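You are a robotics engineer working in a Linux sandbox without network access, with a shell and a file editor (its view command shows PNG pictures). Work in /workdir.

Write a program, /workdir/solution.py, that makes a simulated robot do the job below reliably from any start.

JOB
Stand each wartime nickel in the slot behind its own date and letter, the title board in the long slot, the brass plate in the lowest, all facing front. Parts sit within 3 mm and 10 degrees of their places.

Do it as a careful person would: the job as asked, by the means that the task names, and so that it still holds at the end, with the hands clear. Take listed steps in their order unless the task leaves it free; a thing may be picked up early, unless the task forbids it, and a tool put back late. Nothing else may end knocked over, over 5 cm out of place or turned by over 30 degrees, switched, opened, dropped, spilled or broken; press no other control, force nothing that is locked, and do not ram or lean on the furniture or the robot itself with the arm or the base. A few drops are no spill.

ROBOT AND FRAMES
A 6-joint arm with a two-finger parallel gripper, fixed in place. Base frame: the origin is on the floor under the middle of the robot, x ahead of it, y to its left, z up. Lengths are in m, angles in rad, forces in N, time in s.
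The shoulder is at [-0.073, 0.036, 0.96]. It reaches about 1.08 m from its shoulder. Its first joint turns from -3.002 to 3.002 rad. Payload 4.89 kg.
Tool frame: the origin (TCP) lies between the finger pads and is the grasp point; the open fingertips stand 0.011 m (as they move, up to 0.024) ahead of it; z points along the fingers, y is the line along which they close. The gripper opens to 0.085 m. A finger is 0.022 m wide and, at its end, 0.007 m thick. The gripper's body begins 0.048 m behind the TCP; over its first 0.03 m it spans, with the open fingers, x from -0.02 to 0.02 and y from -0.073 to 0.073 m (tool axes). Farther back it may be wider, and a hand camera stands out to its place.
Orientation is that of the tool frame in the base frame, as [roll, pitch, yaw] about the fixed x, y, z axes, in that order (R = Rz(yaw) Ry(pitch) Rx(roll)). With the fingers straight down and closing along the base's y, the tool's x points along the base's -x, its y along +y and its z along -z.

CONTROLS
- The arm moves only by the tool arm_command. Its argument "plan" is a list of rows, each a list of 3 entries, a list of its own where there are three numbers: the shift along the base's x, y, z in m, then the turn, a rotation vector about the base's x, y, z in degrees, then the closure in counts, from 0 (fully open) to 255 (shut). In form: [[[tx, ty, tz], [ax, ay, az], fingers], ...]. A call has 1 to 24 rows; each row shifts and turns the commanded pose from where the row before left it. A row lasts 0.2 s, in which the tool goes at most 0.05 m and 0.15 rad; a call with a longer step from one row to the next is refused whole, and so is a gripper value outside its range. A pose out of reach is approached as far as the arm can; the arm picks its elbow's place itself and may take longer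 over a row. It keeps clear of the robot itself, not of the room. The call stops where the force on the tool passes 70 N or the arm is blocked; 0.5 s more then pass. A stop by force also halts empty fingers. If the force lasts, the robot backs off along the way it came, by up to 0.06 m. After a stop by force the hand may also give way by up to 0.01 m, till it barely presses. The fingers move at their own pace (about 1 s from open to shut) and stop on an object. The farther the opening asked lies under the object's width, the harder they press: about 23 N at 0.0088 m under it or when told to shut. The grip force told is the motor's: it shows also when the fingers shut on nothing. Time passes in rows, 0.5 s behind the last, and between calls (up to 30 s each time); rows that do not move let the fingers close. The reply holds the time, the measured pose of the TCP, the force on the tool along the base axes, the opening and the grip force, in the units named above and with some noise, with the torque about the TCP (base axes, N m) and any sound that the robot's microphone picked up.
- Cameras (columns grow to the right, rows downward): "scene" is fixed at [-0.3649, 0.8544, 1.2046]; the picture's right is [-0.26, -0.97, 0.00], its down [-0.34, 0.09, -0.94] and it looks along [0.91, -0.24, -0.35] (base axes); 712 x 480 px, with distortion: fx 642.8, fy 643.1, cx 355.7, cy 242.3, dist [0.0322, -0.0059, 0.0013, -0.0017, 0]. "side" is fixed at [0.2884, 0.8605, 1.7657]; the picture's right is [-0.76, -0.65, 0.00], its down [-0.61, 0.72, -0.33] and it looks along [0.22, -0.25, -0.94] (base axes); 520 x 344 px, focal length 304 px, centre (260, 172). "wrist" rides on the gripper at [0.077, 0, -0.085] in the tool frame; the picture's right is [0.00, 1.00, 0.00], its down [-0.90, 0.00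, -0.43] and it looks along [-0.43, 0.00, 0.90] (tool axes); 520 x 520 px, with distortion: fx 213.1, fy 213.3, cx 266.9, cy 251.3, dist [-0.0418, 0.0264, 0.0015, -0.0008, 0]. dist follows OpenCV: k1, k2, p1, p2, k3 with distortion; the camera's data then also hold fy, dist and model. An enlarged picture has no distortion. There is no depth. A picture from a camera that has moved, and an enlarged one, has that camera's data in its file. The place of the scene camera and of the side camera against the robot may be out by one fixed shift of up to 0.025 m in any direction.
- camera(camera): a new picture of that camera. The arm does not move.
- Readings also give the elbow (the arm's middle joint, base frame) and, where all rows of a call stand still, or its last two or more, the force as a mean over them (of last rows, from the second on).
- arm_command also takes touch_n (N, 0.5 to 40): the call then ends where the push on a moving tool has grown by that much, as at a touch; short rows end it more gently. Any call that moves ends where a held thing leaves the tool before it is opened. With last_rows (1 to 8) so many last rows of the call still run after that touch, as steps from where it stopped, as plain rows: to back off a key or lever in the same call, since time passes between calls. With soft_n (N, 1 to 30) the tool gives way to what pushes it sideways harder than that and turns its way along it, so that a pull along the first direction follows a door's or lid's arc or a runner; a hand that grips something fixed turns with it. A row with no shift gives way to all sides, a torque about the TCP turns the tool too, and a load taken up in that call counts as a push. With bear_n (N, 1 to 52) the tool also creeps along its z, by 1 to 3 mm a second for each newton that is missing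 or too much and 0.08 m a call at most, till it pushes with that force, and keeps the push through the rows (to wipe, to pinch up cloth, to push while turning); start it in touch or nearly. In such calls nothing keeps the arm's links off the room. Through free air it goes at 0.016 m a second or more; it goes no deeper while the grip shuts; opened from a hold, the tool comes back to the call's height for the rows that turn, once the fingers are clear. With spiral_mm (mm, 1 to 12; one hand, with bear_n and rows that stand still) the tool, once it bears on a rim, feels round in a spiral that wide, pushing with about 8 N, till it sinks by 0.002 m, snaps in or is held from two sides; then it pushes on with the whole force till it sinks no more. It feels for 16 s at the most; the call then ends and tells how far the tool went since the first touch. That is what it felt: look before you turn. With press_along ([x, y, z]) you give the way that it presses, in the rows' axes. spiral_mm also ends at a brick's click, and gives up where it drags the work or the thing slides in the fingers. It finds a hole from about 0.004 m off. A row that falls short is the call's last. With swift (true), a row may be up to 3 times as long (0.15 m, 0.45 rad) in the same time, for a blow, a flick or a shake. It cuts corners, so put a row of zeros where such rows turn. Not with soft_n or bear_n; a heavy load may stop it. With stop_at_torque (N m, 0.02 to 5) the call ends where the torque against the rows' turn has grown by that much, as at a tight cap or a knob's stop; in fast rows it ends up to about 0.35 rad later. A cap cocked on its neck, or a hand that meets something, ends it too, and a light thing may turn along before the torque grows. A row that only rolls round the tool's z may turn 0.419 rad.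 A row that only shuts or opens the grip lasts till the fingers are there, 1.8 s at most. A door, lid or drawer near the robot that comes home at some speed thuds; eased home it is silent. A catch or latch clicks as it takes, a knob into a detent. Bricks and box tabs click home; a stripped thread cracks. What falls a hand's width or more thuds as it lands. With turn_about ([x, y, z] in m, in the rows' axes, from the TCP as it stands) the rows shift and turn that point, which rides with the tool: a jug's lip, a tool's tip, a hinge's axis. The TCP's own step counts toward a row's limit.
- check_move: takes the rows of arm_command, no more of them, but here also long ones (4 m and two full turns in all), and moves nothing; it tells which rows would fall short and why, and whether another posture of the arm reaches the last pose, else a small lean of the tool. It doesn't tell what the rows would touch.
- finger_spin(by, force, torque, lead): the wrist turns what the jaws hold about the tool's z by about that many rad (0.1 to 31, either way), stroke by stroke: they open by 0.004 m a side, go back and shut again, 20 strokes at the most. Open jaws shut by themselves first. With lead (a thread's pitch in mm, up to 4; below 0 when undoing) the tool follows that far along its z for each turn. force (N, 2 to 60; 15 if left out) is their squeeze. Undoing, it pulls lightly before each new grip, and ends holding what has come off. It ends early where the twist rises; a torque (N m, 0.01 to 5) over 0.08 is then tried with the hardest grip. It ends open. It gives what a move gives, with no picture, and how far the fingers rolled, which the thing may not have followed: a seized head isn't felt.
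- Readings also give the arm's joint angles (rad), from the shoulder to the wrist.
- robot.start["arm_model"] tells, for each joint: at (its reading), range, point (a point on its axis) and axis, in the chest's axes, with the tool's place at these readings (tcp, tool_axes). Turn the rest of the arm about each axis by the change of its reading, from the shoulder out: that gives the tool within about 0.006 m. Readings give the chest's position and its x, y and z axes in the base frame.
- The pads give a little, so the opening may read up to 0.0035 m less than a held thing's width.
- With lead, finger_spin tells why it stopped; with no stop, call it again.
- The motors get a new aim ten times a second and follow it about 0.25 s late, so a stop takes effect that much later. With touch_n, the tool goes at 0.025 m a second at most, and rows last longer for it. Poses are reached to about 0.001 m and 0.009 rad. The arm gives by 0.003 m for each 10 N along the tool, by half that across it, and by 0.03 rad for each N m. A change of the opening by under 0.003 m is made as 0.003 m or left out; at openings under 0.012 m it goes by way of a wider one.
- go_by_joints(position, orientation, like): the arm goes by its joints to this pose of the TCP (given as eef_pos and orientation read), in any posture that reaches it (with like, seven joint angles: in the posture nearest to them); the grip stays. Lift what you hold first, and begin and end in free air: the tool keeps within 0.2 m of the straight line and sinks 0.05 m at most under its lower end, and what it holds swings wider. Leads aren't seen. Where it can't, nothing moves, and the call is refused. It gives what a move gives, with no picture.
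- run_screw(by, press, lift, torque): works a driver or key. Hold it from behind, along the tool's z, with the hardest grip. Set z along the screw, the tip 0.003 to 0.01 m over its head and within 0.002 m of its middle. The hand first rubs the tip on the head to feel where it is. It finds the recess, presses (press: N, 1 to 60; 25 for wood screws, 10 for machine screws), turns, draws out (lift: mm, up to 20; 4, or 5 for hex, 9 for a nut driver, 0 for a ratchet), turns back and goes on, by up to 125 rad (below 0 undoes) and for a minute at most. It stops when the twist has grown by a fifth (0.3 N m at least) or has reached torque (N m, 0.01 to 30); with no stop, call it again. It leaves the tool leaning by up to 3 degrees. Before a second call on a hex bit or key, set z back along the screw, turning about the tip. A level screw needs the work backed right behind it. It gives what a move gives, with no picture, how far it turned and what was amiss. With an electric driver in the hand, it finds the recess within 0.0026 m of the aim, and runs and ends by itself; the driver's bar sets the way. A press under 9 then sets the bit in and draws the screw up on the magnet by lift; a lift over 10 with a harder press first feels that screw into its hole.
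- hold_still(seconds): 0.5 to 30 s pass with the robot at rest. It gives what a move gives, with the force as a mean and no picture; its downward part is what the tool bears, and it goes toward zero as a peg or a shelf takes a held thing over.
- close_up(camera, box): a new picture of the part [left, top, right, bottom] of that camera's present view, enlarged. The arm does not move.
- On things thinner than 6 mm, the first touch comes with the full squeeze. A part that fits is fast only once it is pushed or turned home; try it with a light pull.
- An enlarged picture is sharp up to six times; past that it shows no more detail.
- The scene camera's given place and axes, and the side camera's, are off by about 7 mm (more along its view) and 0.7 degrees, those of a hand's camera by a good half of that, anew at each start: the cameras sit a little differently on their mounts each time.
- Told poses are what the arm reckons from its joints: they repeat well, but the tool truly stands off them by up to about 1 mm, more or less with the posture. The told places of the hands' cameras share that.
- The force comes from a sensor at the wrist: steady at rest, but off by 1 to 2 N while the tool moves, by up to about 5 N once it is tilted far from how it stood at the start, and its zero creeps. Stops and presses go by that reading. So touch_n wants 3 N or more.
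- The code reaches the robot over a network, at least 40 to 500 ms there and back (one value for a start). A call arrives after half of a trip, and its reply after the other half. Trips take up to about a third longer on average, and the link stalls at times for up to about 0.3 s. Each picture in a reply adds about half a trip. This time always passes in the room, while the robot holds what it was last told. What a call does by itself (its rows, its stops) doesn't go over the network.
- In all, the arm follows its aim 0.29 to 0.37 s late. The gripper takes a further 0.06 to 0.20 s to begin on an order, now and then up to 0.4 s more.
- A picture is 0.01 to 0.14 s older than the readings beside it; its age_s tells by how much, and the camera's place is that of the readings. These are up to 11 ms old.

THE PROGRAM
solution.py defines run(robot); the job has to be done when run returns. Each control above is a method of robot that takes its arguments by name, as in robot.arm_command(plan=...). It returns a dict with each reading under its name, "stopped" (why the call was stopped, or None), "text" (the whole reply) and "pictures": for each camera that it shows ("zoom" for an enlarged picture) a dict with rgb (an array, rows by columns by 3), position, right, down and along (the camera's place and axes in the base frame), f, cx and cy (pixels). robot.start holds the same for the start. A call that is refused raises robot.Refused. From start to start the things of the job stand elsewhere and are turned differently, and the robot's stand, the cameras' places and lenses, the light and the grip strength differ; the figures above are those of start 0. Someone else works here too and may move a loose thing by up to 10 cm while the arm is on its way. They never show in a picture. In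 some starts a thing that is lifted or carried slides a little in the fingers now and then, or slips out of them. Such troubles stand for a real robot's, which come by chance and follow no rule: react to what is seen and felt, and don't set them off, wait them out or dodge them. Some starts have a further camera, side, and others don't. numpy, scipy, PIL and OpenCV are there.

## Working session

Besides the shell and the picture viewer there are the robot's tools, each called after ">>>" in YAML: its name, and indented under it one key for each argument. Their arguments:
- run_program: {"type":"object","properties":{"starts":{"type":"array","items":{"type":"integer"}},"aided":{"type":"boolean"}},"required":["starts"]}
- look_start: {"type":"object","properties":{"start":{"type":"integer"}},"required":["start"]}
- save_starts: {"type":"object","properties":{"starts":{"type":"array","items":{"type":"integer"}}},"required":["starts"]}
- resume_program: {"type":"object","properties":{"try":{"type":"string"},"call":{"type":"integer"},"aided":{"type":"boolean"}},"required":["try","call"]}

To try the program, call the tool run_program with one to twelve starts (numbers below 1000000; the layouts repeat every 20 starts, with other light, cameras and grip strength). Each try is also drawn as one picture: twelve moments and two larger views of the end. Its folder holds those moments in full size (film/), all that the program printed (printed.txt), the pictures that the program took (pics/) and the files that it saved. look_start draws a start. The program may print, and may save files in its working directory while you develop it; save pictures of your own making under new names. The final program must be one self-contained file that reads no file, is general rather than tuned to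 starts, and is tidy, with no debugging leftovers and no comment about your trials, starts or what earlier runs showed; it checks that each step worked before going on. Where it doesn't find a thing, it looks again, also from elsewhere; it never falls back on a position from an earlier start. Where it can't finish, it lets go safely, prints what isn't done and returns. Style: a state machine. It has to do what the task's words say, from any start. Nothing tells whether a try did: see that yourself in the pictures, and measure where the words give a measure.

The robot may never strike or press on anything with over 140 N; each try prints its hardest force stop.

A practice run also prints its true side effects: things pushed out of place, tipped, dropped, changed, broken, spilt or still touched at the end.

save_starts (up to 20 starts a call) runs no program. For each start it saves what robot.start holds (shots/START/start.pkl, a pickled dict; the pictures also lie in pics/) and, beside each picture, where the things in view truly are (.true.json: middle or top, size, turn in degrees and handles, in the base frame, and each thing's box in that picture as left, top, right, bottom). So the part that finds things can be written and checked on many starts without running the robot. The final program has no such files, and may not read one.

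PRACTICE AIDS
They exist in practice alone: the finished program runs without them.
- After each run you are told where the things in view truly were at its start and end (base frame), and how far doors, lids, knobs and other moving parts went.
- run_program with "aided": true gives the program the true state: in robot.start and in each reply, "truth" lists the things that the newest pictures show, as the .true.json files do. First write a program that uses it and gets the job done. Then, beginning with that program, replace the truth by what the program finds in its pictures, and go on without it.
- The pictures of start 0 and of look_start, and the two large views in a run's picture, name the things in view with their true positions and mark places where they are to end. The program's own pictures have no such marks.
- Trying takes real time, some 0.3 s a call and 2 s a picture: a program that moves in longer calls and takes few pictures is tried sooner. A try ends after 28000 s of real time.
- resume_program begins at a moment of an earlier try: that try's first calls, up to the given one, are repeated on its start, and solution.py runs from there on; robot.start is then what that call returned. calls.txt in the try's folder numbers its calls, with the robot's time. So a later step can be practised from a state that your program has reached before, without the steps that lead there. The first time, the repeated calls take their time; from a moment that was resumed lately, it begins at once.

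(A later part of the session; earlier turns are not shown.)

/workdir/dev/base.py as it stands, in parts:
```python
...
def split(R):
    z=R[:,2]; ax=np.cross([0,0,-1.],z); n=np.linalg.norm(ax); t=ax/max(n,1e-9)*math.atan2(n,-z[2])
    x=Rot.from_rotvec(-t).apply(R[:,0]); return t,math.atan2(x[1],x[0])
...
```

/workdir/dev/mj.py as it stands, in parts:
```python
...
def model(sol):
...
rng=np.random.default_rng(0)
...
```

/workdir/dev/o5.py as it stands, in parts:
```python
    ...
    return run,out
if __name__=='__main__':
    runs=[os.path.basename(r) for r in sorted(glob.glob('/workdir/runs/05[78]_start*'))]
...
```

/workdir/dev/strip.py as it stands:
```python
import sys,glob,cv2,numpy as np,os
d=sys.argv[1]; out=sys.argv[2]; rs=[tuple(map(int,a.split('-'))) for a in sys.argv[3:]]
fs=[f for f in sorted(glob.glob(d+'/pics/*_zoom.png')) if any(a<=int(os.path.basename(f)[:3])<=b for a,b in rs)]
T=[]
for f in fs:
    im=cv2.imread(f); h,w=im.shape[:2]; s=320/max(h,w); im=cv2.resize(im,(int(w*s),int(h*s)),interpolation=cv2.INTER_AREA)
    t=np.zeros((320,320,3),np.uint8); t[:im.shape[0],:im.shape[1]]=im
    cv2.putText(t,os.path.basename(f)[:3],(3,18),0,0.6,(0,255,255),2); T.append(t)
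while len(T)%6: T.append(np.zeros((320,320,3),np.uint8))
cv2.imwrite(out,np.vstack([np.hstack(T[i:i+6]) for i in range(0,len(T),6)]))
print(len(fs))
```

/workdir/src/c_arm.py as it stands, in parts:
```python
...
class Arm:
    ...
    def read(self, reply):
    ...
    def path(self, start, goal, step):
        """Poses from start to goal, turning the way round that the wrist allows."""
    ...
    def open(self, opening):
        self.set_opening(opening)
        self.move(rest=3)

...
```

```bash
cd /workdir && cat > dev/seq.py <<'E'
import glob,re,sys
for d in sorted(glob.glob('/workdir/runs/%s_start*'%sys.argv[1])):
    L=[l.split() for l in open(d+'/calls.txt')]
    s=''.join({'arm_command':'a','close_up':'C','hold_still':'h'}.get(l[3],'?') for l in L)
    print(d[-3:], re.sub(r'a{3,}',lambda m:'(%d)'%len(m.group()),s)[:420])
E
python3 dev/seq.py 059; ls runs/059_start634/pics | grep zoom.png | cut -d_ -f1 | sort -n | head -90 | tr '\n' ' '
```

```text
624 aCaCaCaCaCaCaCaCaCaC(6)C(12)CaC(11)C(12)CaC(7)C(9)CaC(9)C(10)CaC(13)C(9)CaC(11)C(12)CaC(13)C(10)CaC(11)C(12)CaC(8)C(12)CaC(10)C(9)CaC(12)C(12)CaC(14)C(13)CaC(10)C(10)CaCaCa
625 aCaCaCaCaCaCaCaCaCaCaCaCaaCaaCaCaC(11)C(9)CaC(14)C(8)CaC(10)C(12)CaC(14)C(12)CaC(10)C(10)CaC(7)C(10)CaC(14)C(11)CaC(11)C(12)CaC(10)C(9)CaC(14)C(10)CaC(10)C(9)CaC(14)C(8)CaC(14)C(12)CaCaCa
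626 aCaCaCaCaCaCaCaCaCaC(15)C(12)CaC(8)C(12)C(3)C(9)C(12)CaC(13)C(12)CaCaCaCaCaCaC(3)C(13)C(10)CaC(8)C(12)CaC(11)C(12)CaC(8)C(13)CaC(12)C(12)CaC(11)C(10)C(3)C(16)C(12)CaC(15)C(10)CaC(9)C(9)CaCaCaCaCaCa
627 aCaCaCaCaCaCaCaCaCaCaCaCaC(11)C(10)CaC(8)C(10)CaC(11)C(11)CaC(11)C(12)CaC(11)C(10)C(25)CaC(7)C(12)CaC(11)C(9)CaC(10)C(11)CaC(10)C(9)CaC(11)C(9)CaC(11)C(9)CaC(14)C(10)C(28)CaC(13)C(10)C(22)CaCaCa
628 aCaCaCaCaCaCaCaCaCaC(8)C(10)CaC(12)CaCaCaC(3)C(7)C(10)CaCaCaCaC(11)C(12)CaC(7)C(10)CaC(13)C(9)CaC(11)C(12)CaC(9)C(12)CaC(7)C(8)CaC(7)C(8)CaC(8)C(9)CaC(10)C(12)CaC(10)C(7)C(24)CaC(10)C(12)CaCaCa
629 aCaCaCaCaCaCaCaCaCaCaCaC(14)C(8)CaC(11)C(9)CaC(14)C(9)CaC(7)C(10)CaC(14)C(8)CaC(11)C(9)CaC(13)C(9)CaC(11)C(12)CaC(14)C(12)CaC(10)C(12)CaC(6)C(9)CaC(8)C(11)CaC(14)C(12)CaCaCa
630 aCaCaCaCaCaCaCaCaCaCaCaC(14)C(10)CaC(11)C(13)CaC(15)C(10)CaC(8)C(11)CaC(15)C(10)CaC(15)C(10)CaC(8)C(10)CaC(13)C(13)CaC(11)C(13)CaC(13)C(13)CaC(15)C(10)CaC(15)C(10)C(44)CaC(13)C(13)CaCaCaaCaCaCaCa
631 aCaCaCaCaCaCaCaCaCaC(13)C(9)CaC(15)C(12)CaC(11)C(12)CaC(9)C(9)C(3)C(7)C(10)CaC(9)C(12)CaC(15)C(13)C(3)C(12)C(11)CaC(8)C(8)CaC(12)C(9)CaC(12)C(11)CaC(11)C(10)CaC(14)C(12)CaaCaaCaCa
632 aCaCaCaCaCaCaCaCaCaC(8)C(11)CaC(10)C(12)CaC(7)C(10)CaC(6)C(12)CaC(11)C(9)CaC(7)C(8)CaC(8)C(12)CaC(11)C(10)CaC(14)C(10)CaC(12)C(12)CaC(10)C(10)CaC(10)C(9)CaC(10)C(12)CaCaCa
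633 aCaCaCaCaCaCaCaCaCaCaCaC(8)C(9)CaC(7)C(4)C(27)CaC(12)C(8)CaC(13)C(12)CaC(15)C(12)CaC(12)C(9)CaC(13)C(8)CaC(12)C(8)CaC(15)C(12)CaC(15)C(12)CaC(8)C(12)CaC(11)C(10)CaC(11)C(9)CaCaCaCa
634 aCaCaCaCaCaCaCaCaCaC(15)C(12)CaC(15)C(9)CaC(14)C(7)C(26)CaC(11)C(9)CaC(15)C(12)CaC(14)CaCaCaaCaaCaCaCaCaaCaCaCaCaCaCaCaCaCaCaCaCaCaCaCaCaCaCaCaaCaaCaCaCaCaCaCaCaCaaCaCaCaCaaCaCaCaCaCaCaCaCaaCaCaCaCaaCaCaCaCaCaaCaCaaCaCaCaCaaCaCaCaCaCaaCaCaCaCaCaCaCaCaCaCaCaCaCaaCaCaC(3)CaaCaCaCaCaCaCaCaCaCaCaCaaCaCaCaCaaCaCaCaCaCaCaCaCaCaCaCaCaaCaCaCaCaaCaCaCaaCaCaCaCaCaaCaCaCaCaaCaCaCaaCaCaCaaCaaC(3)CaaCaaCaaCaCaCaCaCaCaCaCaCaCaCaCa
635 aCaCaCaCaCaCaCaCaCaC(13)C(12)CaC(7)C(12)CaC(11)C(9)CaC(11)C(9)CaC(12)C(9)CaC(14)C(12)CaC(10)C(12)CaC(10)C(9)CaC(14)C(13)CaC(11)C(11)CaC(12)C(9)CaC(8)C(12)CaC(14)C(12)CaCaCaCa
002 005 008 011 014 017 020 023 026 029 050 067 070 089 101 104 121 131 161 164 177 188 191 208 222 225 241 243 245 249 252 254 256 258 262 264 266 268 270 272 274 277 279 281 283 285 287 289 292 294 296 298 300 303 307 309 311 313 315 317 320 322 325 327 329 331 335 337 339 341 343 345 347 349 353 355 357 359 362 364 366 368 371 374 376 379 381 383 385 389 
```

View /workdir/runs/059_start634/film.png

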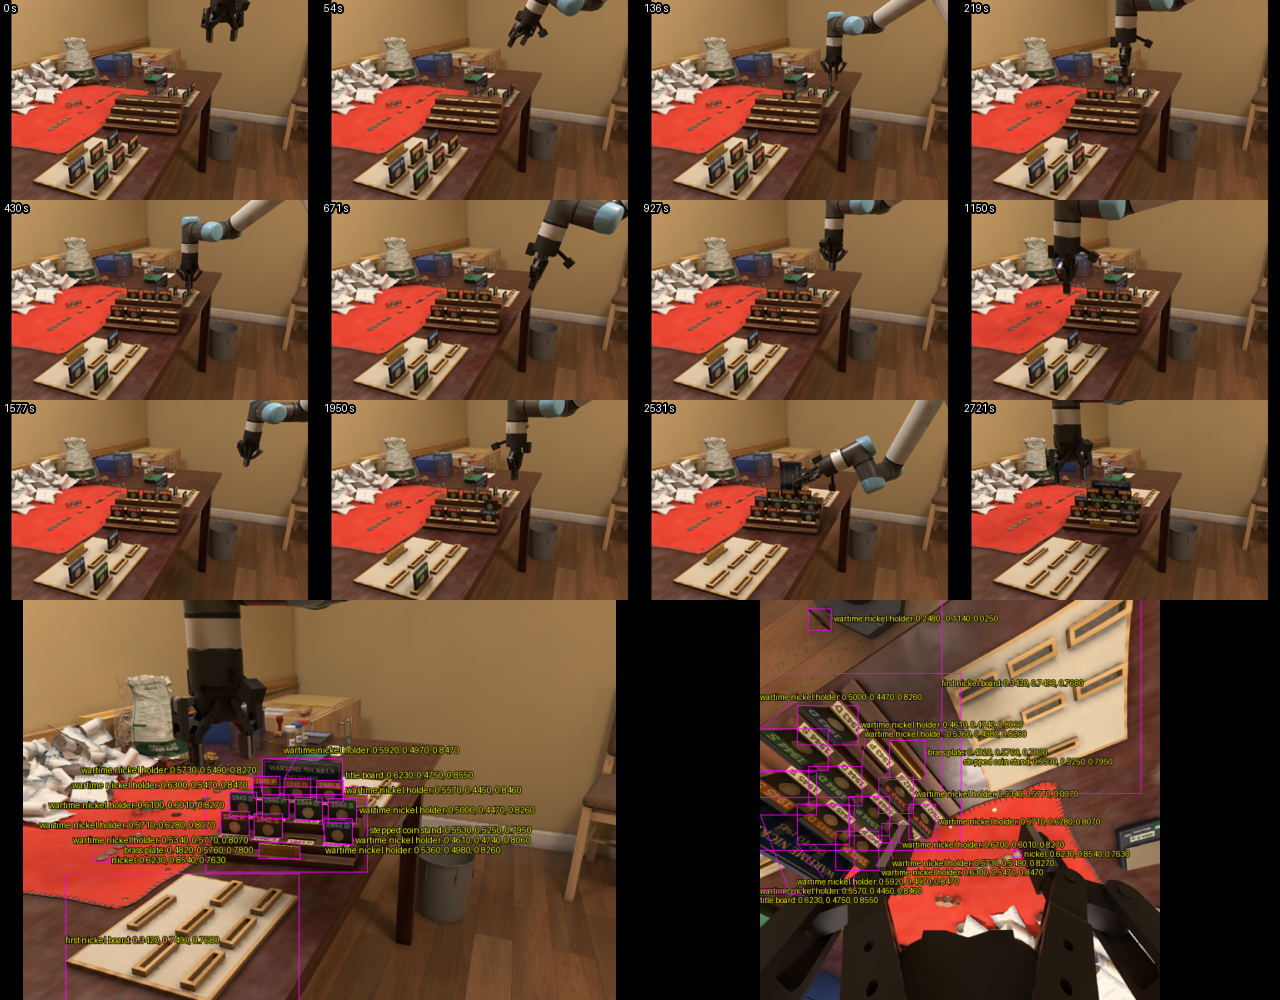

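```bash
cd /workdir && python3 - <<'E'
import re
s=open('dev/strip.py').read()
s=s.replace("a<=int(os.path.basename(f)[:3])<=b","a<=int(os.path.basename(f).split('_')[0])<=b")
open('dev/strip.py','w').write(s)
E
python3 dev/strip.py runs/059_start634 s634.png 208-258; sed -n 198,222p runs/059_start634/calls.txt; python3 dev/strip.py runs/059_start626 s626.png 95-200; python3 dev/strip.py runs/059_start628 s628.png 50-150; cat runs/059_start634/pics/225_zoom.json runs/059_start634/pics/241_zoom.json
```

```text
11
198 430.3 s arm_command
199 434.7 s arm_command
200 437.3 s arm_command
201 437.4 s close_up
202 440.3 s arm_command
203 440.5 s close_up
204 446.2 s arm_command
205 446.3 s close_up
206 452.0 s arm_command
207 457.0 s arm_command
208 457.1 s close_up
209 465.8 s arm_command
210 467.4 s arm_command
211 467.5 s close_up
212 469.8 s arm_command
213 469.9 s close_up
214 474.0 s arm_command
215 474.2 s close_up
216 478.3 s arm_command
217 478.4 s close_up
218 486.5 s arm_command
219 488.3 s arm_command
220 488.4 s close_up
221 491.3 s arm_command
222 491.4 s close_up
15
15
{"position": [0.6294, 0.1633, 0.9831], "right": [-0.6302, 0.7698, -0.1012], "down": [0.5634, 0.5431, 0.6226], "along": [0.5343, 0.3353, -0.7759], "f": 1023.6, "cx": 96.2, "cy": 376.3, "age_s": 0.024}{"position": [0.5063, 0.3177, 1.0082], "right": [-0.6301, 0.7753, -0.043], "down": [0.4217, 0.3882, 0.8194], "along": [0.6519, 0.4983, -0.5716], "f": 347.7, "cx": 260.1, "cy": 416.2, "age_s": 0.02}
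```

View /workdir/s634.png

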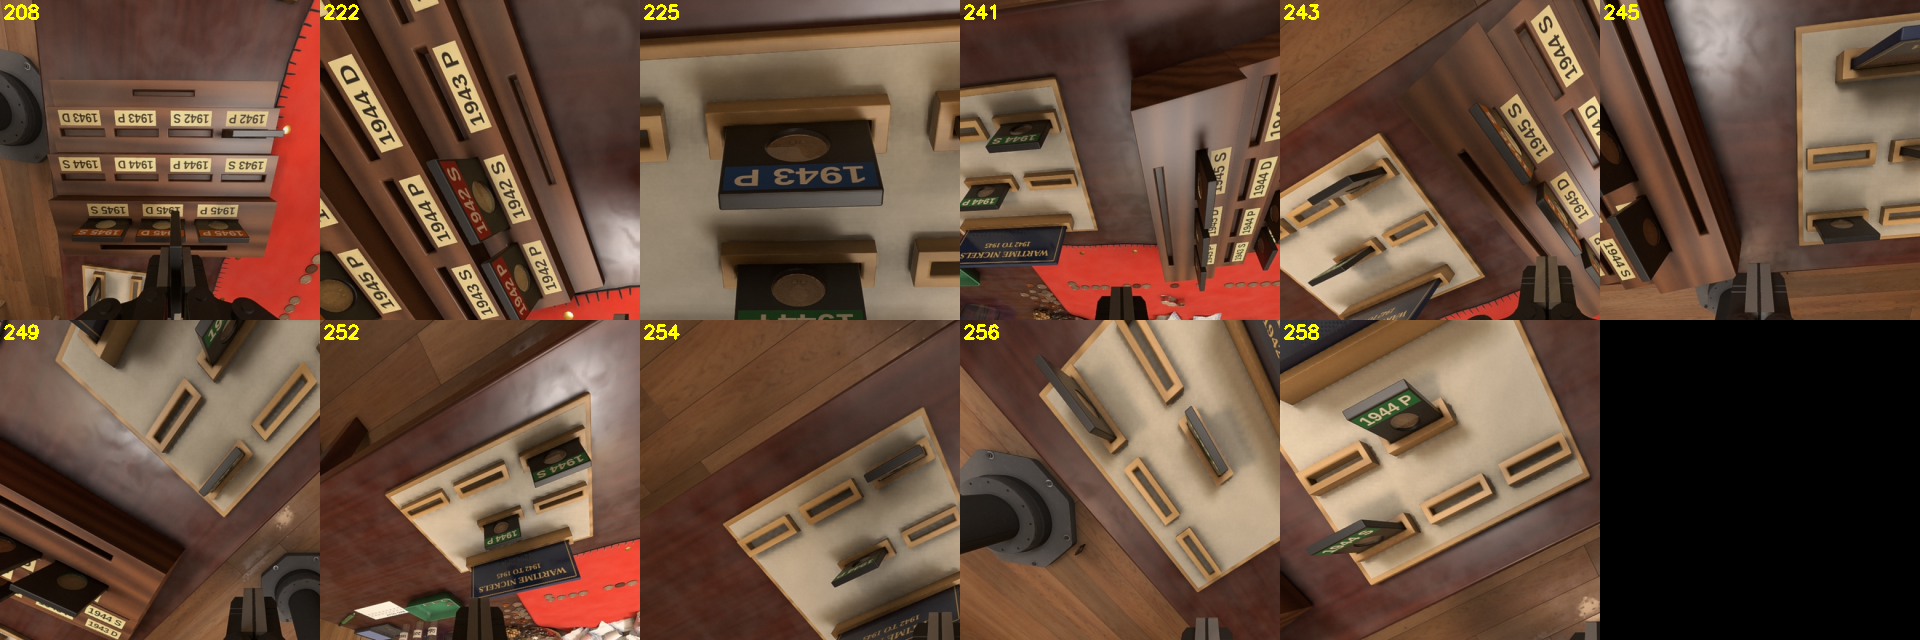

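```bash
cd /workdir && head -40 dev/drops.py; echo ----; head -20 dev/mj.py; echo ----; cat dev/inject6.py; echo ----; cat dev/inject3.py; echo ---; cat src/zz_dev.py | head -80
```

```text
def _first(job):
    import random
    spy=job.robot; arm=job.arm
    rng=random.Random(int(abs(spy.start["pictures"]["wrist"]["f"])*1000))
    fit0=job.fit_mount
    def fm(*a):
        e=fit0(*a); dbg("   fit",round(e,2),job.eye.mount*1000); return e
    job.fit_mount=fm
    def drops():
        things={}
        def upd(rep):
            for t in rep.get("truth") or []: things[(t["name"],tuple(np.round(t["centre"],2)))]=t
        upd(spy.start)
        T=[t for t in things.values()]
        todo=[(HOLDER,t) for t in T if "holder" in t["name"]]; rng.shuffle(todo); todo=todo[:5]
        todo+=[(TITLE,t) for t in T if "title" in t["name"]]+[(PLATE,t) for t in T if "plate" in t["name"]]
        for kind,t in todo:
            part=[p for p in job.parts if p.kind is kind][0]; job.part=part
            F=upright(t["centre"],t["yaw"]*DEG)
            spy.state="stand "+t["name"]
            for dx in (-0.07,0.07):
                job.view_from(carry(F,[dx,-0.12,0.19]),carry(F,corners(kind.size+.03)))
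            c=[u for u in spy.things if u["name"]==t["name"]]
            if not c: continue
            t=min(c,key=lambda u:np.linalg.norm(np.array(u["centre"])-t["centre"]))
            if t["tilt"]>3: continue
            F=upright(t["centre"],t["yaw"]*DEG)
            g=next((g for g in job.grasps[kind] if stance(arm,F,g,job.obstacles(),0.03)),None)
            if not g: continue
            goal=leaning(F,kind,stance(arm,F,g,job.obstacles(),0.03)[1])@g.tool
            arm.set_opening(g.opening); job.travel(g.before(goal)); arm.settle(g.before(goal),[0,0,.015])
            if not arm.move(goal,step=.006,touch=5): continue
            arm.grip(max(0,g.width-.012)); arm.move(shifted(arm.aim,UP*.025),step=.006,rest=0)
            top=arm.drawn_in(shifted(goal,UP*.11)); to=job.stand[:3,3]-F[:3,3]; to[2]=0
            mode=rng.random()
            if mode<.5: arm.move(arm.drawn_in(shifted(goal,UP*rng.uniform(.05,.11)+np.array([rng.gauss(0,.004),rng.gauss(0,.004),0]))))
            else: arm.move(top,arm.drawn_in(shifted(top,to*rng.uniform(.05,1.0)**2)))
            at=(arm.tool@inverse(g.tool))[:3,3].copy(); at[2]=job.table+.02
            arm.set_opening(g.width+.008)
----
import mujoco,numpy as np,sys
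# own toy model; frame: x along the table's edge, y to the back, edge at y=-0.145
def model(sol):
    g=lambda p,s:f'<geom type="box" pos="{p[0]} {p[1]} {p[2]}" size="{s[0]/2} {s[1]/2} {s[2]/2}"/>'
    G=[g((0,.355,-.02),(2,1,.04)),g((-.29,0,.004),(.24,.2,.008))]
    for f,t in((-.1,.014),(-.072,.03),(-.024,.05),(.024,.07)): G.append(g((0,(f+.1)/2,t/2),(.26,.1-f,t)))
    B=[]
    for k,(x,y) in enumerate([(x,y) for x in(-.37,-.29,-.21) for y in(-.066,0)]):
        for dy in(-.0065,.0065): G.append(g((x,y+dy,.0125),(.064,.004,.009)))
        for dx in(-.0295,.0295): G.append(g((x+dx,y,.0125),(.005,.009,.009)))
        B.append(f'<body pos="{x} {y} .033"><freejoint/><geom type="box" size=".025 .003 .025" mass=".018"/></body>')
    return mujoco.MjModel.from_xml_string(f'<mujoco><option timestep=".001" cone="elliptic"/><default><geom friction=".6" solref="{sol} 1"/></default><worldbody>{"".join(G)}{"".join(B)}</worldbody></mujoco>')
rng=np.random.default_rng(0)
for sol in(.004,.01):
  m=model(sol); d=mujoco.MjData(m)
  for zone in('tray','stand'):
   for h,v in((.145,.2),(.145,.1),(.11,.2),(.085,.2),(.07,.2),(.07,.1),(.07,.05)):
    D=[];fl=0;N=250
    for _ in range(N):
        mujoco.mj_resetData(m,d); k=rng.integers(6); p0=d.qpos[7*k:7*k+3].copy()
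----
def _first(job):
    room, arm, spy = job.room, job.arm, job.robot; real = spy.r.arm_command; st = dict(left=None, done=[])
    rng = np.random.default_rng(int(spy.start["pictures"]["scene"]["rgb"].astype(float).mean() * 1000)); victims = [DATES[k] for k in rng.permutation(11)[:2]] + ["title board", "brass plate"]
    lift0 = job.lift
    def lift():
        p = job.part; st["left"] = None
        if p.name in victims and p.name not in st["done"]:
            st["done"].append(p.name); st["left"] = int(rng.integers(7, 30))
        return lift0()
    job.lift = lift
    def arm_command(**kw):
        if st["left"] is None or job.in_hand is None or spy.state not in ("lift", "sight_slot", "insert") or "bear_n" in kw: return spy.__getattr__("arm_command")(**kw)
        rows = kw["plan"]; moving = [i for i, r in enumerate(rows) if np.abs(r[0]).sum() + np.abs(r[1]).sum() / 100 > .003]
        if st["left"] >= len(moving): st["left"] -= len(moving); return spy.__getattr__("arm_command")(**kw)
        k = moving[st["left"]]; st["left"] = None; c = max(arm.closure - 60, 0); k0 = max(k - 2, 0)
        rep = spy.__getattr__("arm_command")(plan=rows[:k0] + [[r[0], r[1], c] for r in rows[k0:k + 2]])
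        arm.held_width = None; arm.closure = c; arm.read(rep); arm.aim = arm.tool
        dbg("    INJECT drop", job.part.name, spy.state, (inverse(room.stand) @ arm.tool)[:3, 3] * 1000); raise Slipped
    spy.arm_command = arm_command
    return job.find_stand
----
def _first(job):
    room, arm, spy = job.room, job.arm, job.robot; real = spy.r.arm_command; st = dict(left=None, done=[])
    rng = np.random.default_rng(int(spy.start["pictures"]["scene"]["rgb"].astype(float).mean() * 1000)); victim = DATES[rng.integers(11)]
    lift0 = job.lift
    def lift():
        p = job.part; st["left"] = None
        again = p.kind is TITLE and st["done"].count(p.name) < 3 and job.source[2, 2] < -.5 and is_upright(p.last)and p.berth is None and distance(p.last, p.rest) < .01
        if again or p.name in ("brass plate", victim) and p.name not in st["done"]:
            st["done"].append(p.name); st["left"] = int(rng.integers(7, 40))
        return lift0()
    job.lift = lift
    def arm_command(**kw):
        if st["left"] is None or job.in_hand is None or spy.state not in ("lift", "sight_slot", "insert") or "bear_n" in kw: return spy.__getattr__("arm_command")(**kw)
        rows = kw["plan"]; moving = [i for i, r in enumerate(rows) if np.abs(r[0]).sum() + np.abs(r[1]).sum() / 100 > .003]
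        if st["left"] >= len(moving): st["left"] -= len(moving); return spy.__getattr__("arm_command")(**kw)
        k = moving[st["left"]]; st["left"] = None; c = max(arm.closure - 60, 0); k0 = max(k - 2, 0)
        rep = spy.__getattr__("arm_command")(plan=rows[:k0] + [[r[0], r[1], c] for r in rows[k0:k + 2]])
        arm.held_width = None; arm.closure = c; arm.read(rep); arm.aim = arm.tool
        dbg("    INJECT drop", job.part.name, spy.state, (inverse(room.stand) @ arm.tool)[:3, 3] * 1000); raise Slipped
    spy.arm_command = arm_command
    return job.find_stand
---


# ======== DEV HOOK (not in final) ========
import pickle as _pk, traceback as _tb, time as _time
np.set_printoptions(precision=1, suppress=True, linewidth=200)
_T0 = _time.time(); _LOG = []; _F = open("dev.txt", "w") if __name__ != "solution" else None
def dbg(*a): print(*a, file=_F, flush=True)
class _Spy:
    def __init__(s, r): s.r = r; s.start = r.start; s.Refused = r.Refused; s.n = 0; s.truth = {}; s.last = r.start; s.job = None; s.state = ""; s.t = 0
    def __getattr__(s, name):
        def call(**kw):
            if s.n > 2500 or _time.time() - _T0 > 3600: raise SystemError("dev budget spent")
            try: rep = getattr(s.r, name)(**kw)
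            except s.r.Refused as e: dbg("   REFUSED", s.n, str(e)[:300]); s.n += 1; raise
            s.n += 1
            if "time" in rep: s.last = rep; s.t = rep["time"]
            if rep.get("stopped") and "as much as was asked" not in rep["stopped"]: dbg("   STOP", s.n, s.state, rep["stopped"][:110], np.array(rep["eef_pos"]) * 1000, rep["force"])
            for line in rep["text"].split("\n"):
                if any(k in line for k in ("sound", "heard", "short")): dbg("   TEXT", s.n, line[:160])
            if rep.get("pictures"):
                j = s.job; s.things = rep.get("truth"); r = j.room
                pic = dict(list(rep["pictures"].values())[0]); pic["rgb"] = cv2.imencode(".jpg", pic["rgb"], [1, 97])[1]
                _LOG.append(dict(n=s.n, pic=pic, state=s.state, tool=j.arm.tool, mount=j.eye.mount, stand=r.stand, table=r.table, part=j.part and j.part.name,
                                 parts={p.name: {k: getattr(p, k) for k in ("pose", "rest", "last", "berth", "shade", "moved", "placed", "mouth")} for p in r.parts},
                                 in_hand=j.in_hand, truth=rep.get("truth"), opening=j.arm.opening))
            return rep
        return call
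def _near(spy, frame, key):
    T = [t for t in (getattr(spy, "things", None) or []) if key in t["name"]]
    if not T or frame is None: return ""
    t = min(T, key=lambda t: np.linalg.norm(np.array(t["centre"]) - frame[:3, 3]))
    e = (frame[:3, 3] - t["centre"]) @ frame[:3, :3] * 1000
    return f"err{e} yaw{(bearing(frame[:, 0]) / DEG - t['yaw'] + 180) % 360 - 180:.1f} tilt{math.degrees(math.acos(min(1, frame[2, 2]))):.0f}/{t['tilt']}"
_KEY = lambda p: "holder" if p.kind is HOLDER else p.name
def run(robot):
    spy = _Spy(robot); job = Job(spy); spy.job = job; room = job.room
    push0 = job.push
    def push(goal, force, soft=True):
        gap = push0(goal, force, soft); d = inverse(job.target) @ job.arm.tool @ job.in_hand
        dbg(f"    push {force:.0f}N gap {gap * 1000:.1f} at{d[:3, 3] * 1000} rot{turn_between(np.eye(4), d) / DEG}", spy.last["force"], spy.last["moment"]); return gap
    job.push = push
    fo0 = fit_outline
    def fo(*a):
        F, sc = fo0(*a); dbg(f"    outline {sc:.2f} {F[:3, 3] * 1000}"); return F, sc
    globals()["fit_outline"] = fo
    np0 = room.note_part
    def npart(part, frame, views):
        q = np0(part, frame, views); d = inverse(room.seat_of(q)) @ frame
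        dbg(f"    noted {q.name} placed={q.placed} seen{len(views)}", f"{d[:3, 3] * 1000} {turn_between(np.eye(4), d) / DEG}" if room.in_stand(frame) else f"at{frame[:3, 3] * 1000} up{-frame[2, 1]:.2f}", _near(spy, frame, _KEY(q))); return q
    room.note_part = npart
    state = globals().get("_first", lambda j: j.find_stand)(job)
    try:
        for _ in range(500):
            if not state: break
            name = spy.state = state.__name__; t0 = _time.process_time(); n0 = spy.n
            state = job.step(state); p = job.part; extra = ""
            if name in ("calibrate",): extra = f"mount{job.eye.mount * 1000} table {room.table:.4f}"
            if name in ("calibrate", "sight_slot", "find_stand") and room.stand is not None: extra += " " + _near(spy, room.stand @ pose([0, 0, .035]), "stand") + f" {room.stand[:3, 3] * 1000} {bearing(room.stand[:, 0]) / DEG:.2f}"
            if name == "inspect": extra = f"leads {np.median(job.leads, axis=0) * 1000}"
            if name == "survey": extra = "missing " + str([q.name for q in room.parts if q.pose is None and not q.placed])
            if name == "choose" and p: extra = p.name
            if name == "sight_part": extra = _near(spy, p.pose, _KEY(p))
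            if name == "take" and job.in_hand is not None: g = job.grasp; extra = f"{'F' if g.by_faces else 'E' if g.force == 12 else 'C'} cost={g.cost:.1f} z={g.tool[:3, 2]} tilt={math.degrees(math.acos(min(1, -job.arm.tool[2, 2]))):.0f} spare={job.arm.posture(job.arm.tool)[0] * 1000:.0f} w={job.arm.opening}"
            if name not in ("lift", "release", "choose") or not state or state.__name__ not in ("sight_slot", "verify", "sight_part"):
                dbg(f"[{n0}-{spy.n} t{spy.t:.0f} c{_time.process_time() - t0:.1f}] {name} {p.name if p else ''} {extra}")
    except Exception:
        dbg(_tb.format_exc()); raise
    finally:
        _pk.dump(_LOG, open("log.pkl", "wb"))
```

View /workdir/s626.png

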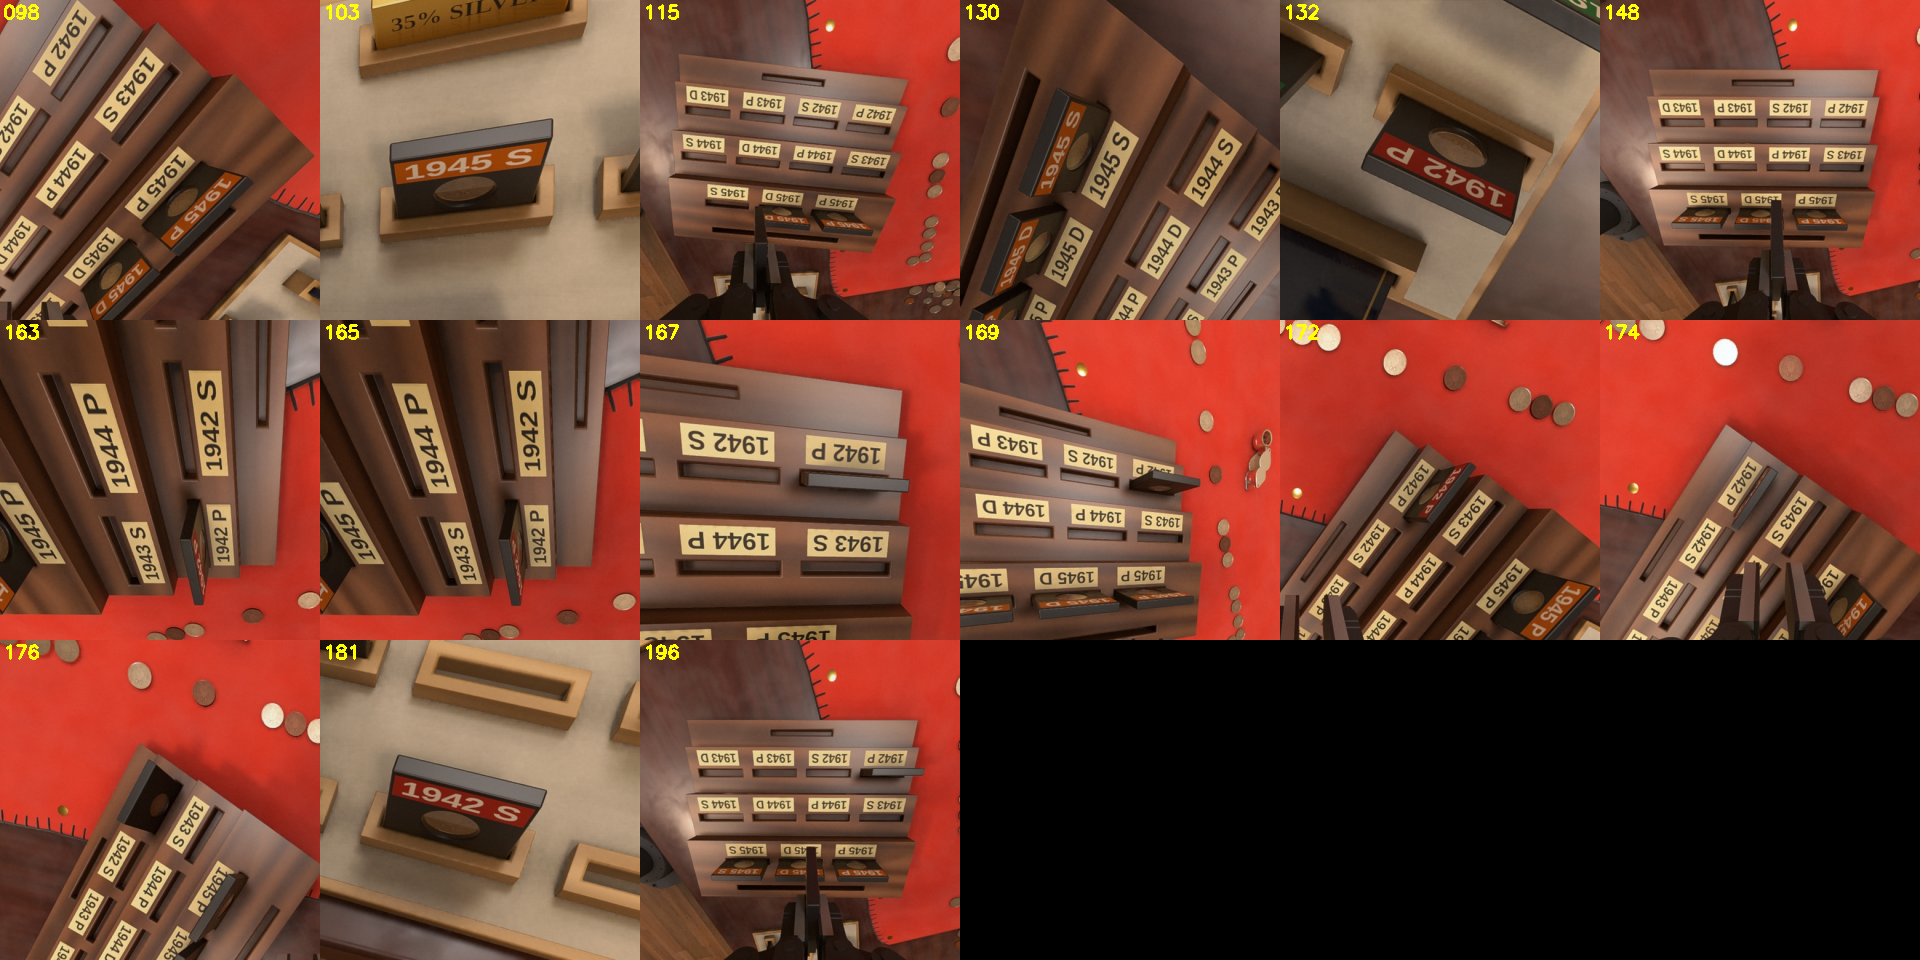

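View /workdir/s628.png

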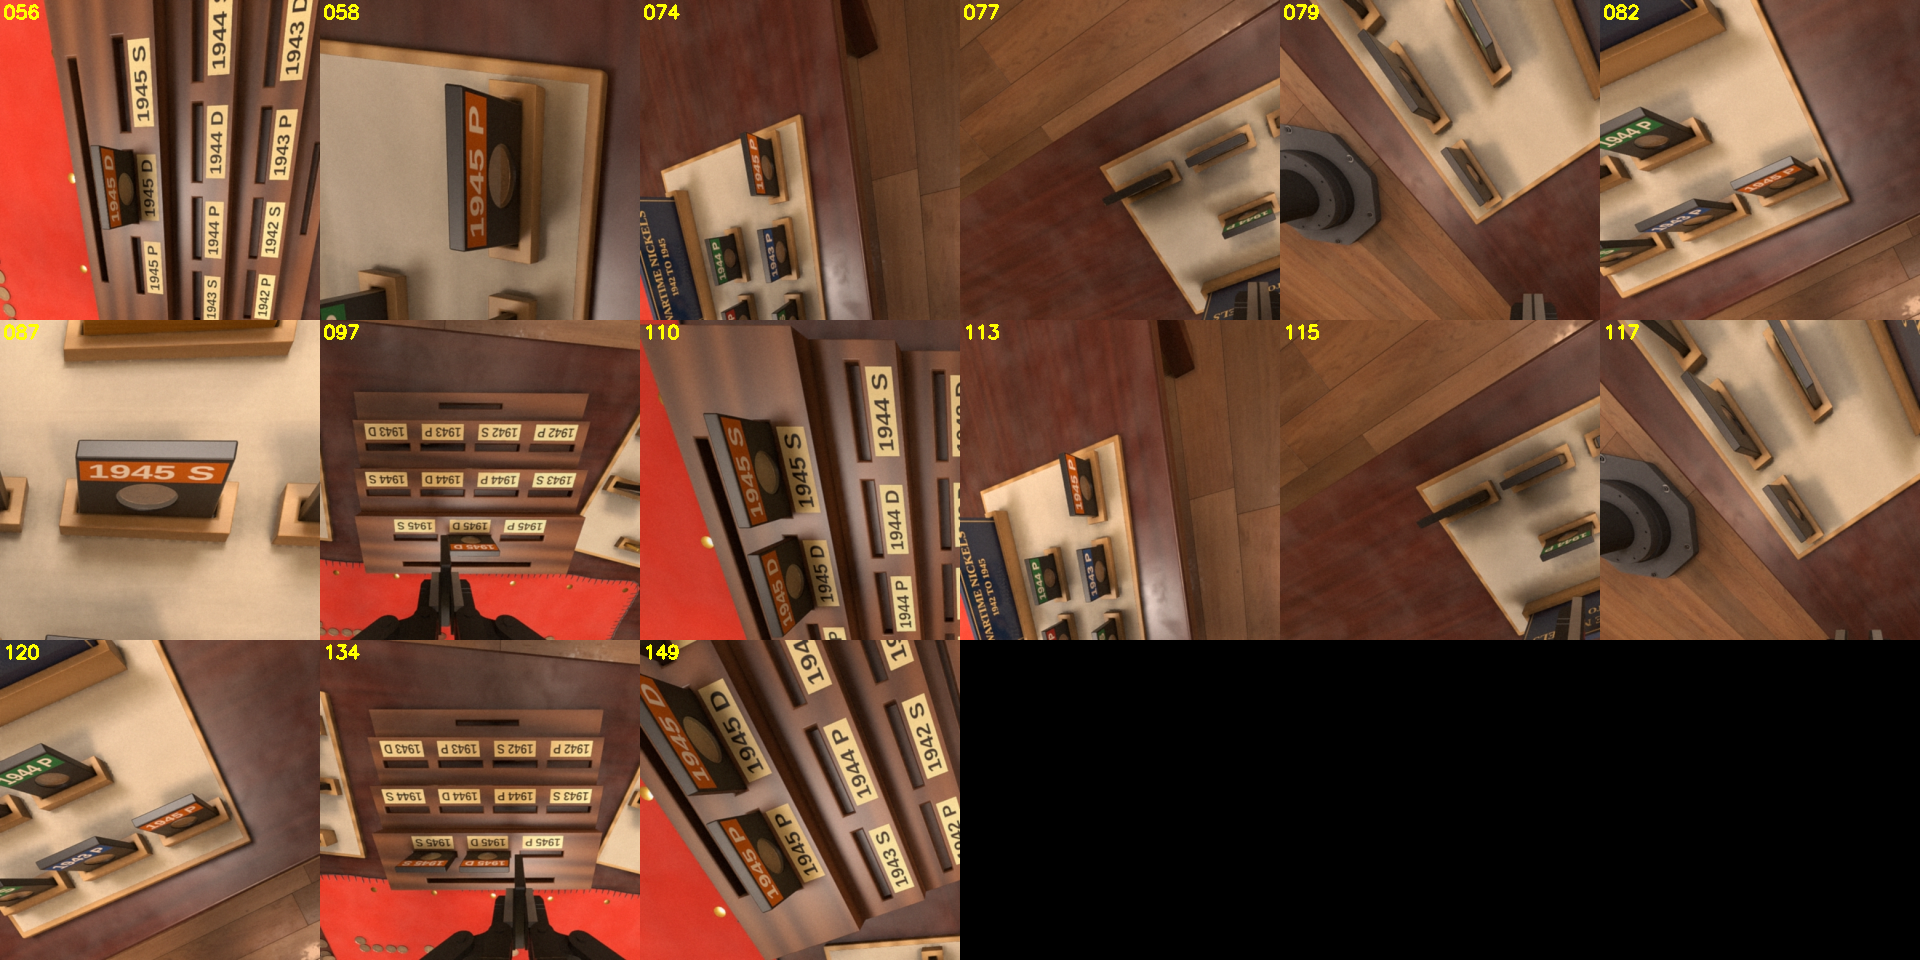

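```bash
cd /workdir && sed -n 20,60p dev/mj.py; cat > dev/mj2.py <<'E'
import mujoco,numpy as np,sys
from multiprocessing import Pool
src=open('/workdir/dev/mj.py').read(); exec(src[:src.index("rng=np.random")])
def trial(args):
    sol,mode,N=args; m=model(sol); d=mujoco.MjData(m); rng=np.random.default_rng(1); fl=0; far=0; by={}
    for _ in range(N):
        mujoco.mj_resetData(m,d); k=rng.integers(6); p0=d.qpos[7*k:7*k+3].copy(); front=p0[1]<-.03
        for j in range(6):
            if j!=k and rng.random()<.5: d.qpos[7*j:7*j+3]=[-.8+.06*j,.6,.025]
        end=np.array([rng.uniform(-.05,.05),.04,.154]); top=np.array([p0[0],p0[1],.154]); v=.2
        if mode=='now': way=[p0+[0,0,.014],top,end]
        if mode=='slow': way=[p0+[0,0,.014],top,end]; v=.08
        if mode=='inward': way=[p0+[0,0,.014],p0+[0,.03,.06],np.array([p0[0],.05,.154]),end]
        if mode=='low': way=[p0+[0,0,.014],p0+[0,0,.065],np.array([p0[0],.03,.098]),np.array([-.19,.04,.098]),np.array([-.19,.04,.154]),end]
        L=np.cumsum([0]+[np.linalg.norm(b-a) for a,b in zip(way,way[1:])]); s=rng.uniform(0,L[-1]); i=np.searchsorted(L,s)-1
        u=(way[i+1]-way[i])/(L[i+1]-L[i]); p=way[i]+u*(s-L[i]); yaw=rng.choice([0,0,0,1.4,-1.4])*(np.clip((p[0]-p0[0])/(end[0]-p0[0]),0,1))
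        q=np.zeros(4); mujoco.mju_euler2Quat(q,np.array([rng.normal(0,.02),rng.normal(0,.1),yaw]),'XYZ')
        d.qpos[7*k:7*k+3]=p; d.qpos[7*k+3:7*k+7]=q; d.qvel[6*k:6*k+3]=u*v; d.qvel[6*k+3:6*k+6]=rng.normal(0,.7,3)
        mujoco.mj_step(m,d,1100); fl+=d.qpos[7*k+2]<-.02
    return sol,mode,fl/N
if __name__=='__main__':
    with Pool(2) as p:
        for r in p.map(trial,[(s,m,1500) for s in(.004,.01) for m in('now','slow','inward','low')],1): print(r)
E
time python3 dev/mj2.py
```

```text
        mujoco.mj_resetData(m,d); k=rng.integers(6); p0=d.qpos[7*k:7*k+3].copy()
        for j in range(6):
            if j!=k and rng.random()<.5: d.qpos[7*j:7*j+3]=[-.8+.06*j,.6,.025]
        goal=np.array([rng.uniform(-.09,.09),rng.choice([-.046,.002,.05]),0]); s=rng.random()
        if zone=='tray': e=goal-p0*[1,1,0]; p=p0*[1,1,0]+e*s*((-.15-p0[0])/e[0]); z=h
        else: e=goal-p0*[1,1,0]; p=goal-e*s*((goal[0]+.13)/e[0]); z=max(h,(.03 if p[1]<-.03 else .05 if p[1]<.018 else .07)+h-.05) if h<.1 else h+.02
        r=rng.normal(0,[.03,.1,.1]); q=np.r_[1,r/2]; d.qpos[7*k:7*k+7]=[p[0],p[1],z+.025,*q/np.linalg.norm(q)]
        d.qvel[6*k:6*k+6]=[*(e/np.linalg.norm(e)*v),*rng.normal(0,1,3)]
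        mujoco.mj_step(m,d,900); f=d.qpos[7*k:7*k+3]
        if f[2]<-.01: fl+=1
        else: D.append(np.linalg.norm((f-p)[:2]))
    print(sol,zone,h,v,f"floor {fl/N:.3f} median {np.median(D)*1000:.0f} p90 {np.percentile(D,90)*1000:.0f}",flush=True)
(0.004, 'now', np.float64(0.013333333333333334))
(0.004, 'slow', np.float64(0.020666666666666667))
(0.004, 'inward', np.float64(0.0))
(0.004, 'low', np.float64(0.0))
(0.01, 'now', np.float64(0.012))
(0.01, 'slow', np.float64(0.023333333333333334))
(0.01, 'inward', np.float64(0.0))
(0.01, 'low', np.float64(0.0006666666666666666))
real	3m24.521s
user	6m35.658s
sys	0m0.115s
```

```bash
cd /workdir && for f in $(grep -l "INJECT" runs/*/dev.txt); do d=$(dirname $f); nd=$(grep -h "Not done" $d/printed.txt 2>/dev/null | cut -c1-70); echo "$d | $nd | $(grep -c INJECT $f)"; if [ -n "$nd" ]; then grep INJECT $f | cut -c1-100; fi; done 2>/dev/null | tail -120; echo; grep -h "Not done" -l runs/*/printed.txt | while read f; do d=$(dirname $f); grep -q INJECT $d/dev.txt 2>/dev/null || echo "$d $(grep 'Not done' $f | cut -c1-60)"; done
```

```text
    INJECT drop title board insert [ -0.5  80.  211.2]
runs/018_start66 |  | 3
runs/018_start70 |  | 4
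runs/018_start71 | Not done: title board, brass plate | 2
    INJECT drop 1945 S sight_slot [ 53.5 196.1 191.2]
    INJECT drop title board sight_slot [  4.9 -29.1 212.9]
runs/018_start74 | Not done: title board | 3
    INJECT drop 1943 D insert [ 35.1   3.6 210. ]
    INJECT drop title board sight_slot [-13.2 112.3 213.5]
    INJECT drop brass plate sight_slot [-42.1 -84.  196.2]
runs/018_start76 |  | 3
runs/018_start78 |  | 3
runs/018_start79 | Not done: 1942 P | 2
    INJECT drop 1942 P sight_slot [-65.1  25.5 214.5]
    INJECT drop brass plate insert [  0.4 -88.3  93.3]
runs/020_start120 | Not done: title board | 1
    INJECT drop title board sight_slot [196.7  83.6 260.1]
runs/020_start122 | Not done: title board | 1
    INJECT drop title board sight_slot [ 40.   55.8 264.6]
runs/020_start124 |  | 2
runs/020_start125 |  | 1
runs/020_start127 | Not done: title board | 1
    INJECT drop title board sight_slot [244.2  24.9 254.5]
runs/020_start128 |  | 1
runs/020_start129 |  | 2
runs/020_start132 |  | 1
runs/020_start133 |  | 1
runs/020_start135 |  | 3
runs/031_start430 |  | 4
runs/031_start431 |  | 4
runs/031_start432 |  | 3
runs/031_start433 |  | 4
runs/031_start434 |  | 4
runs/031_start435 | Not done: 1945 S | 4
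    INJECT drop 1945 D insert [ -0.1  51.3 165.1]
    INJECT drop 1945 S insert [ 20.3  45.5 209.3]
    INJECT drop 1943 D sight_slot [-209.4  -19.5  192.2]
    INJECT drop 1944 S sight_slot [109.  -75.2 196.7]
runs/031_start436 | Not done: 1942 P | 4
    INJECT drop 1945 S insert [ 63.6  50.5 186.7]
    INJECT drop 1942 P sight_slot [ -5.7  24.  208.7]
    INJECT drop 1943 P insert [ 31.3 -46.  166.7]
    INJECT drop 1943 D sight_slot [-140.5  -46.7  194.7]
runs/031_start437 |  | 4
runs/031_start438 |  | 4
runs/031_start439 |  | 4
runs/031_start440 | Not done: 1942 P, 1945 S | 4
    INJECT drop 1945 S insert [ 28.1  44.7 206.7]
    INJECT drop 1942 P insert [-81.   -3.4 206. ]
    INJECT drop 1943 D insert [ 65.2   4.  207.3]
    INJECT drop 1944 D insert [ 32.    3.3 168.4]
runs/031_start441 |  | 4
runs/033_start434 |  | 4
runs/033_start442 |  | 4
runs/033_start443 | Not done: 1944 P, 1944 S | 4
    INJECT drop 1945 P sight_slot [  9.  110.1 195.4]
    INJECT drop 1943 P sight_slot [ 33.   93.5 189.3]
    INJECT drop 1943 D sight_slot [ 142.  -292.2  190.9]
    INJECT drop 1944 S sight_slot [  9.3  38.9 190.2]
runs/033_start444 | Not done: 1943 P | 4
    INJECT drop 1945 D insert [ -0.8  49.7 187.7]
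    INJECT drop 1942 S insert [-32.4 -45.3 187.9]
    INJECT drop 1943 P insert [ 22.9  -5.2 187.7]
    INJECT drop 1943 S insert [-67.5  24.8 187.4]
runs/033_start445 | Not done: 1944 P | 4
    INJECT drop 1945 P insert [-63.5  48.6 186.6]
    INJECT drop 1942 P sight_slot [146.6  29.9 188. ]
    INJECT drop 1944 P insert [-19.4  27.4 187.1]
    INJECT drop 1944 D sight_slot [-260.1  -30.5  187.3]
runs/033_start446 |  | 4
runs/033_start447 | Not done: 1942 P | 4
    INJECT drop 1945 S sight_slot [-52.2  39.4 188.2]
    INJECT drop 1942 P insert [-62.5   6.3 187.5]
    INJECT drop 1943 P insert [ 31.1 -44.9 186.6]
    INJECT drop 1944 S sight_slot [106.2 -10.2 187.6]
runs/033_start448 |  | 4
runs/033_start449 | Not done: 1942 S, 1944 S | 4
    INJECT drop 1945 P insert [-44.5  50.1 187.5]
    INJECT drop 1942 S insert [-20.6  14.6 187.7]
    INJECT drop 1943 P sight_slot [ 15.8  33.3 186.8]
    INJECT drop 1944 S insert [ 73.9  18.7 188.3]
runs/033_start450 |  | 4
runs/033_start451 |  | 4
runs/033_start452 |  | 4
runs/041_start520 | Not done: title board, brass plate | 4
    INJECT drop 1945 P sight_slot [181.9  17.2 187.8]
    INJECT drop 1943 S insert [-78.1  15.5 186.9]
    INJECT drop title board insert [  1.9  64.  255.2]
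    INJECT drop brass plate sight_slot [-73.   31.8 176. ]
runs/041_start521 | Not done: 1944 P | 4
    INJECT drop 1943 S sight_slot [-60.2  36.9 187. ]
    INJECT drop 1944 P insert [-20.2  28.1 188. ]
    INJECT drop title board sight_slot [157.6  53.3 254. ]
    INJECT drop brass plate sight_slot [-250.8   24.9  186.3]
runs/041_start522 | Not done: 1943 P | 4
    INJECT drop 1943 P insert [ 27.1 -17.7 187.3]
    INJECT drop 1943 S sight_slot [-72.   40.7 187.7]
    INJECT drop title board insert [  0.   61.8 262.2]
    INJECT drop brass plate sight_slot [-35.4  36.7 186.9]
runs/041_start523 | Not done: title board | 4
    INJECT drop 1942 P sight_slot [ 23.1 158.4 192.2]
    INJECT drop 1943 D sight_slot [ 127.9 -242.1  191.6]
    INJECT drop title board sight_slot [ -8.5 224.8 255.4]
    INJECT drop brass plate sight_slot [ 32.5 -93.3 184. ]
runs/041_start524 |  | 4
runs/041_start525 |  | 3
runs/041_start532 |  | 4
runs/041_start533 | Not done: brass plate | 4
    INJECT drop 1945 D sight_slot [ 107.8 -141.2  185.7]
    INJECT drop 1944 D sight_slot [  94.8 -128.2  185.2]
    INJECT drop title board sight_slot [-59.9 167.6 257.5]
    INJECT drop brass plate insert [ -0.7 -89.9 182.5]
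runs/041_start534 |  | 4
runs/041_start535 |  | 4
runs/041_start536 |  | 4
runs/041_start537 | Not done: 1943 P, 1944 D, title board | 4
    INJECT drop 1943 P sight_slot [ 15.2  32.5 190. ]
    INJECT drop 1944 D sight_slot [-87.7   8.2 187.5]
    INJECT drop title board sight_slot [173.8  78.7 255.3]
    INJECT drop brass plate insert [  1.  -89.6  91.4]

runs/008_start0 Not done: 1943 D, 1944 P, 1944 D, 1944 S, 1945 P, 1945 D, 19
runs/010_start3 Not done: 1942 P, 1943 S
runs/010_start4 Not done: 1942 P, 1943 S, 1944 S, 1945 P, 1945 D, 1945 S, ti
runs/010_start5 Not done: 1943 P, 1944 D, 1944 S, 1945 P, 1945 D, 1945 S, ti
runs/010_start7 Not done: 1943 P, 1944 S, 1945 P, brass plate
runs/012_start5 Not done: brass plate
runs/012_start6 Not done: brass plate
runs/014_start11 Not done: 1945 S
runs/016_start36 Not done: brass plate
runs/016_start38 Not done: brass plate
runs/016_start47 Not done: brass plate
runs/020_start126 Not done: 1942 P, 1942 S, 1943 P, 1943 D, 1943 S, 1944 P, 19
runs/027_start126 Not done: 1942 P, 1942 S, 1943 P, 1943 D, 1943 S, 1944 P, 19
runs/027_start318 Not done: 1942 P
runs/027_start334 Not done: 1944 D
runs/027_start363 Not done: 1943 P
runs/029_start413 Not done: 1943 D
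runs/045_start560 Not done: title board
runs/049_start560 Not done: title board
runs/053_start520 Not done: 1942 P, 1942 S, 1943 P, 1943 D, 1943 S, 1944 P, 19
runs/054_start441 Not done: 1942 S, 1943 P, 1943 D, 1943 S, 1944 P, 1944 D, 19
runs/055_start70 Not done: title board, brass plate
runs/056_start120 Not done: title board, brass plate
runs/059_start634 Not done: 1943 P
```

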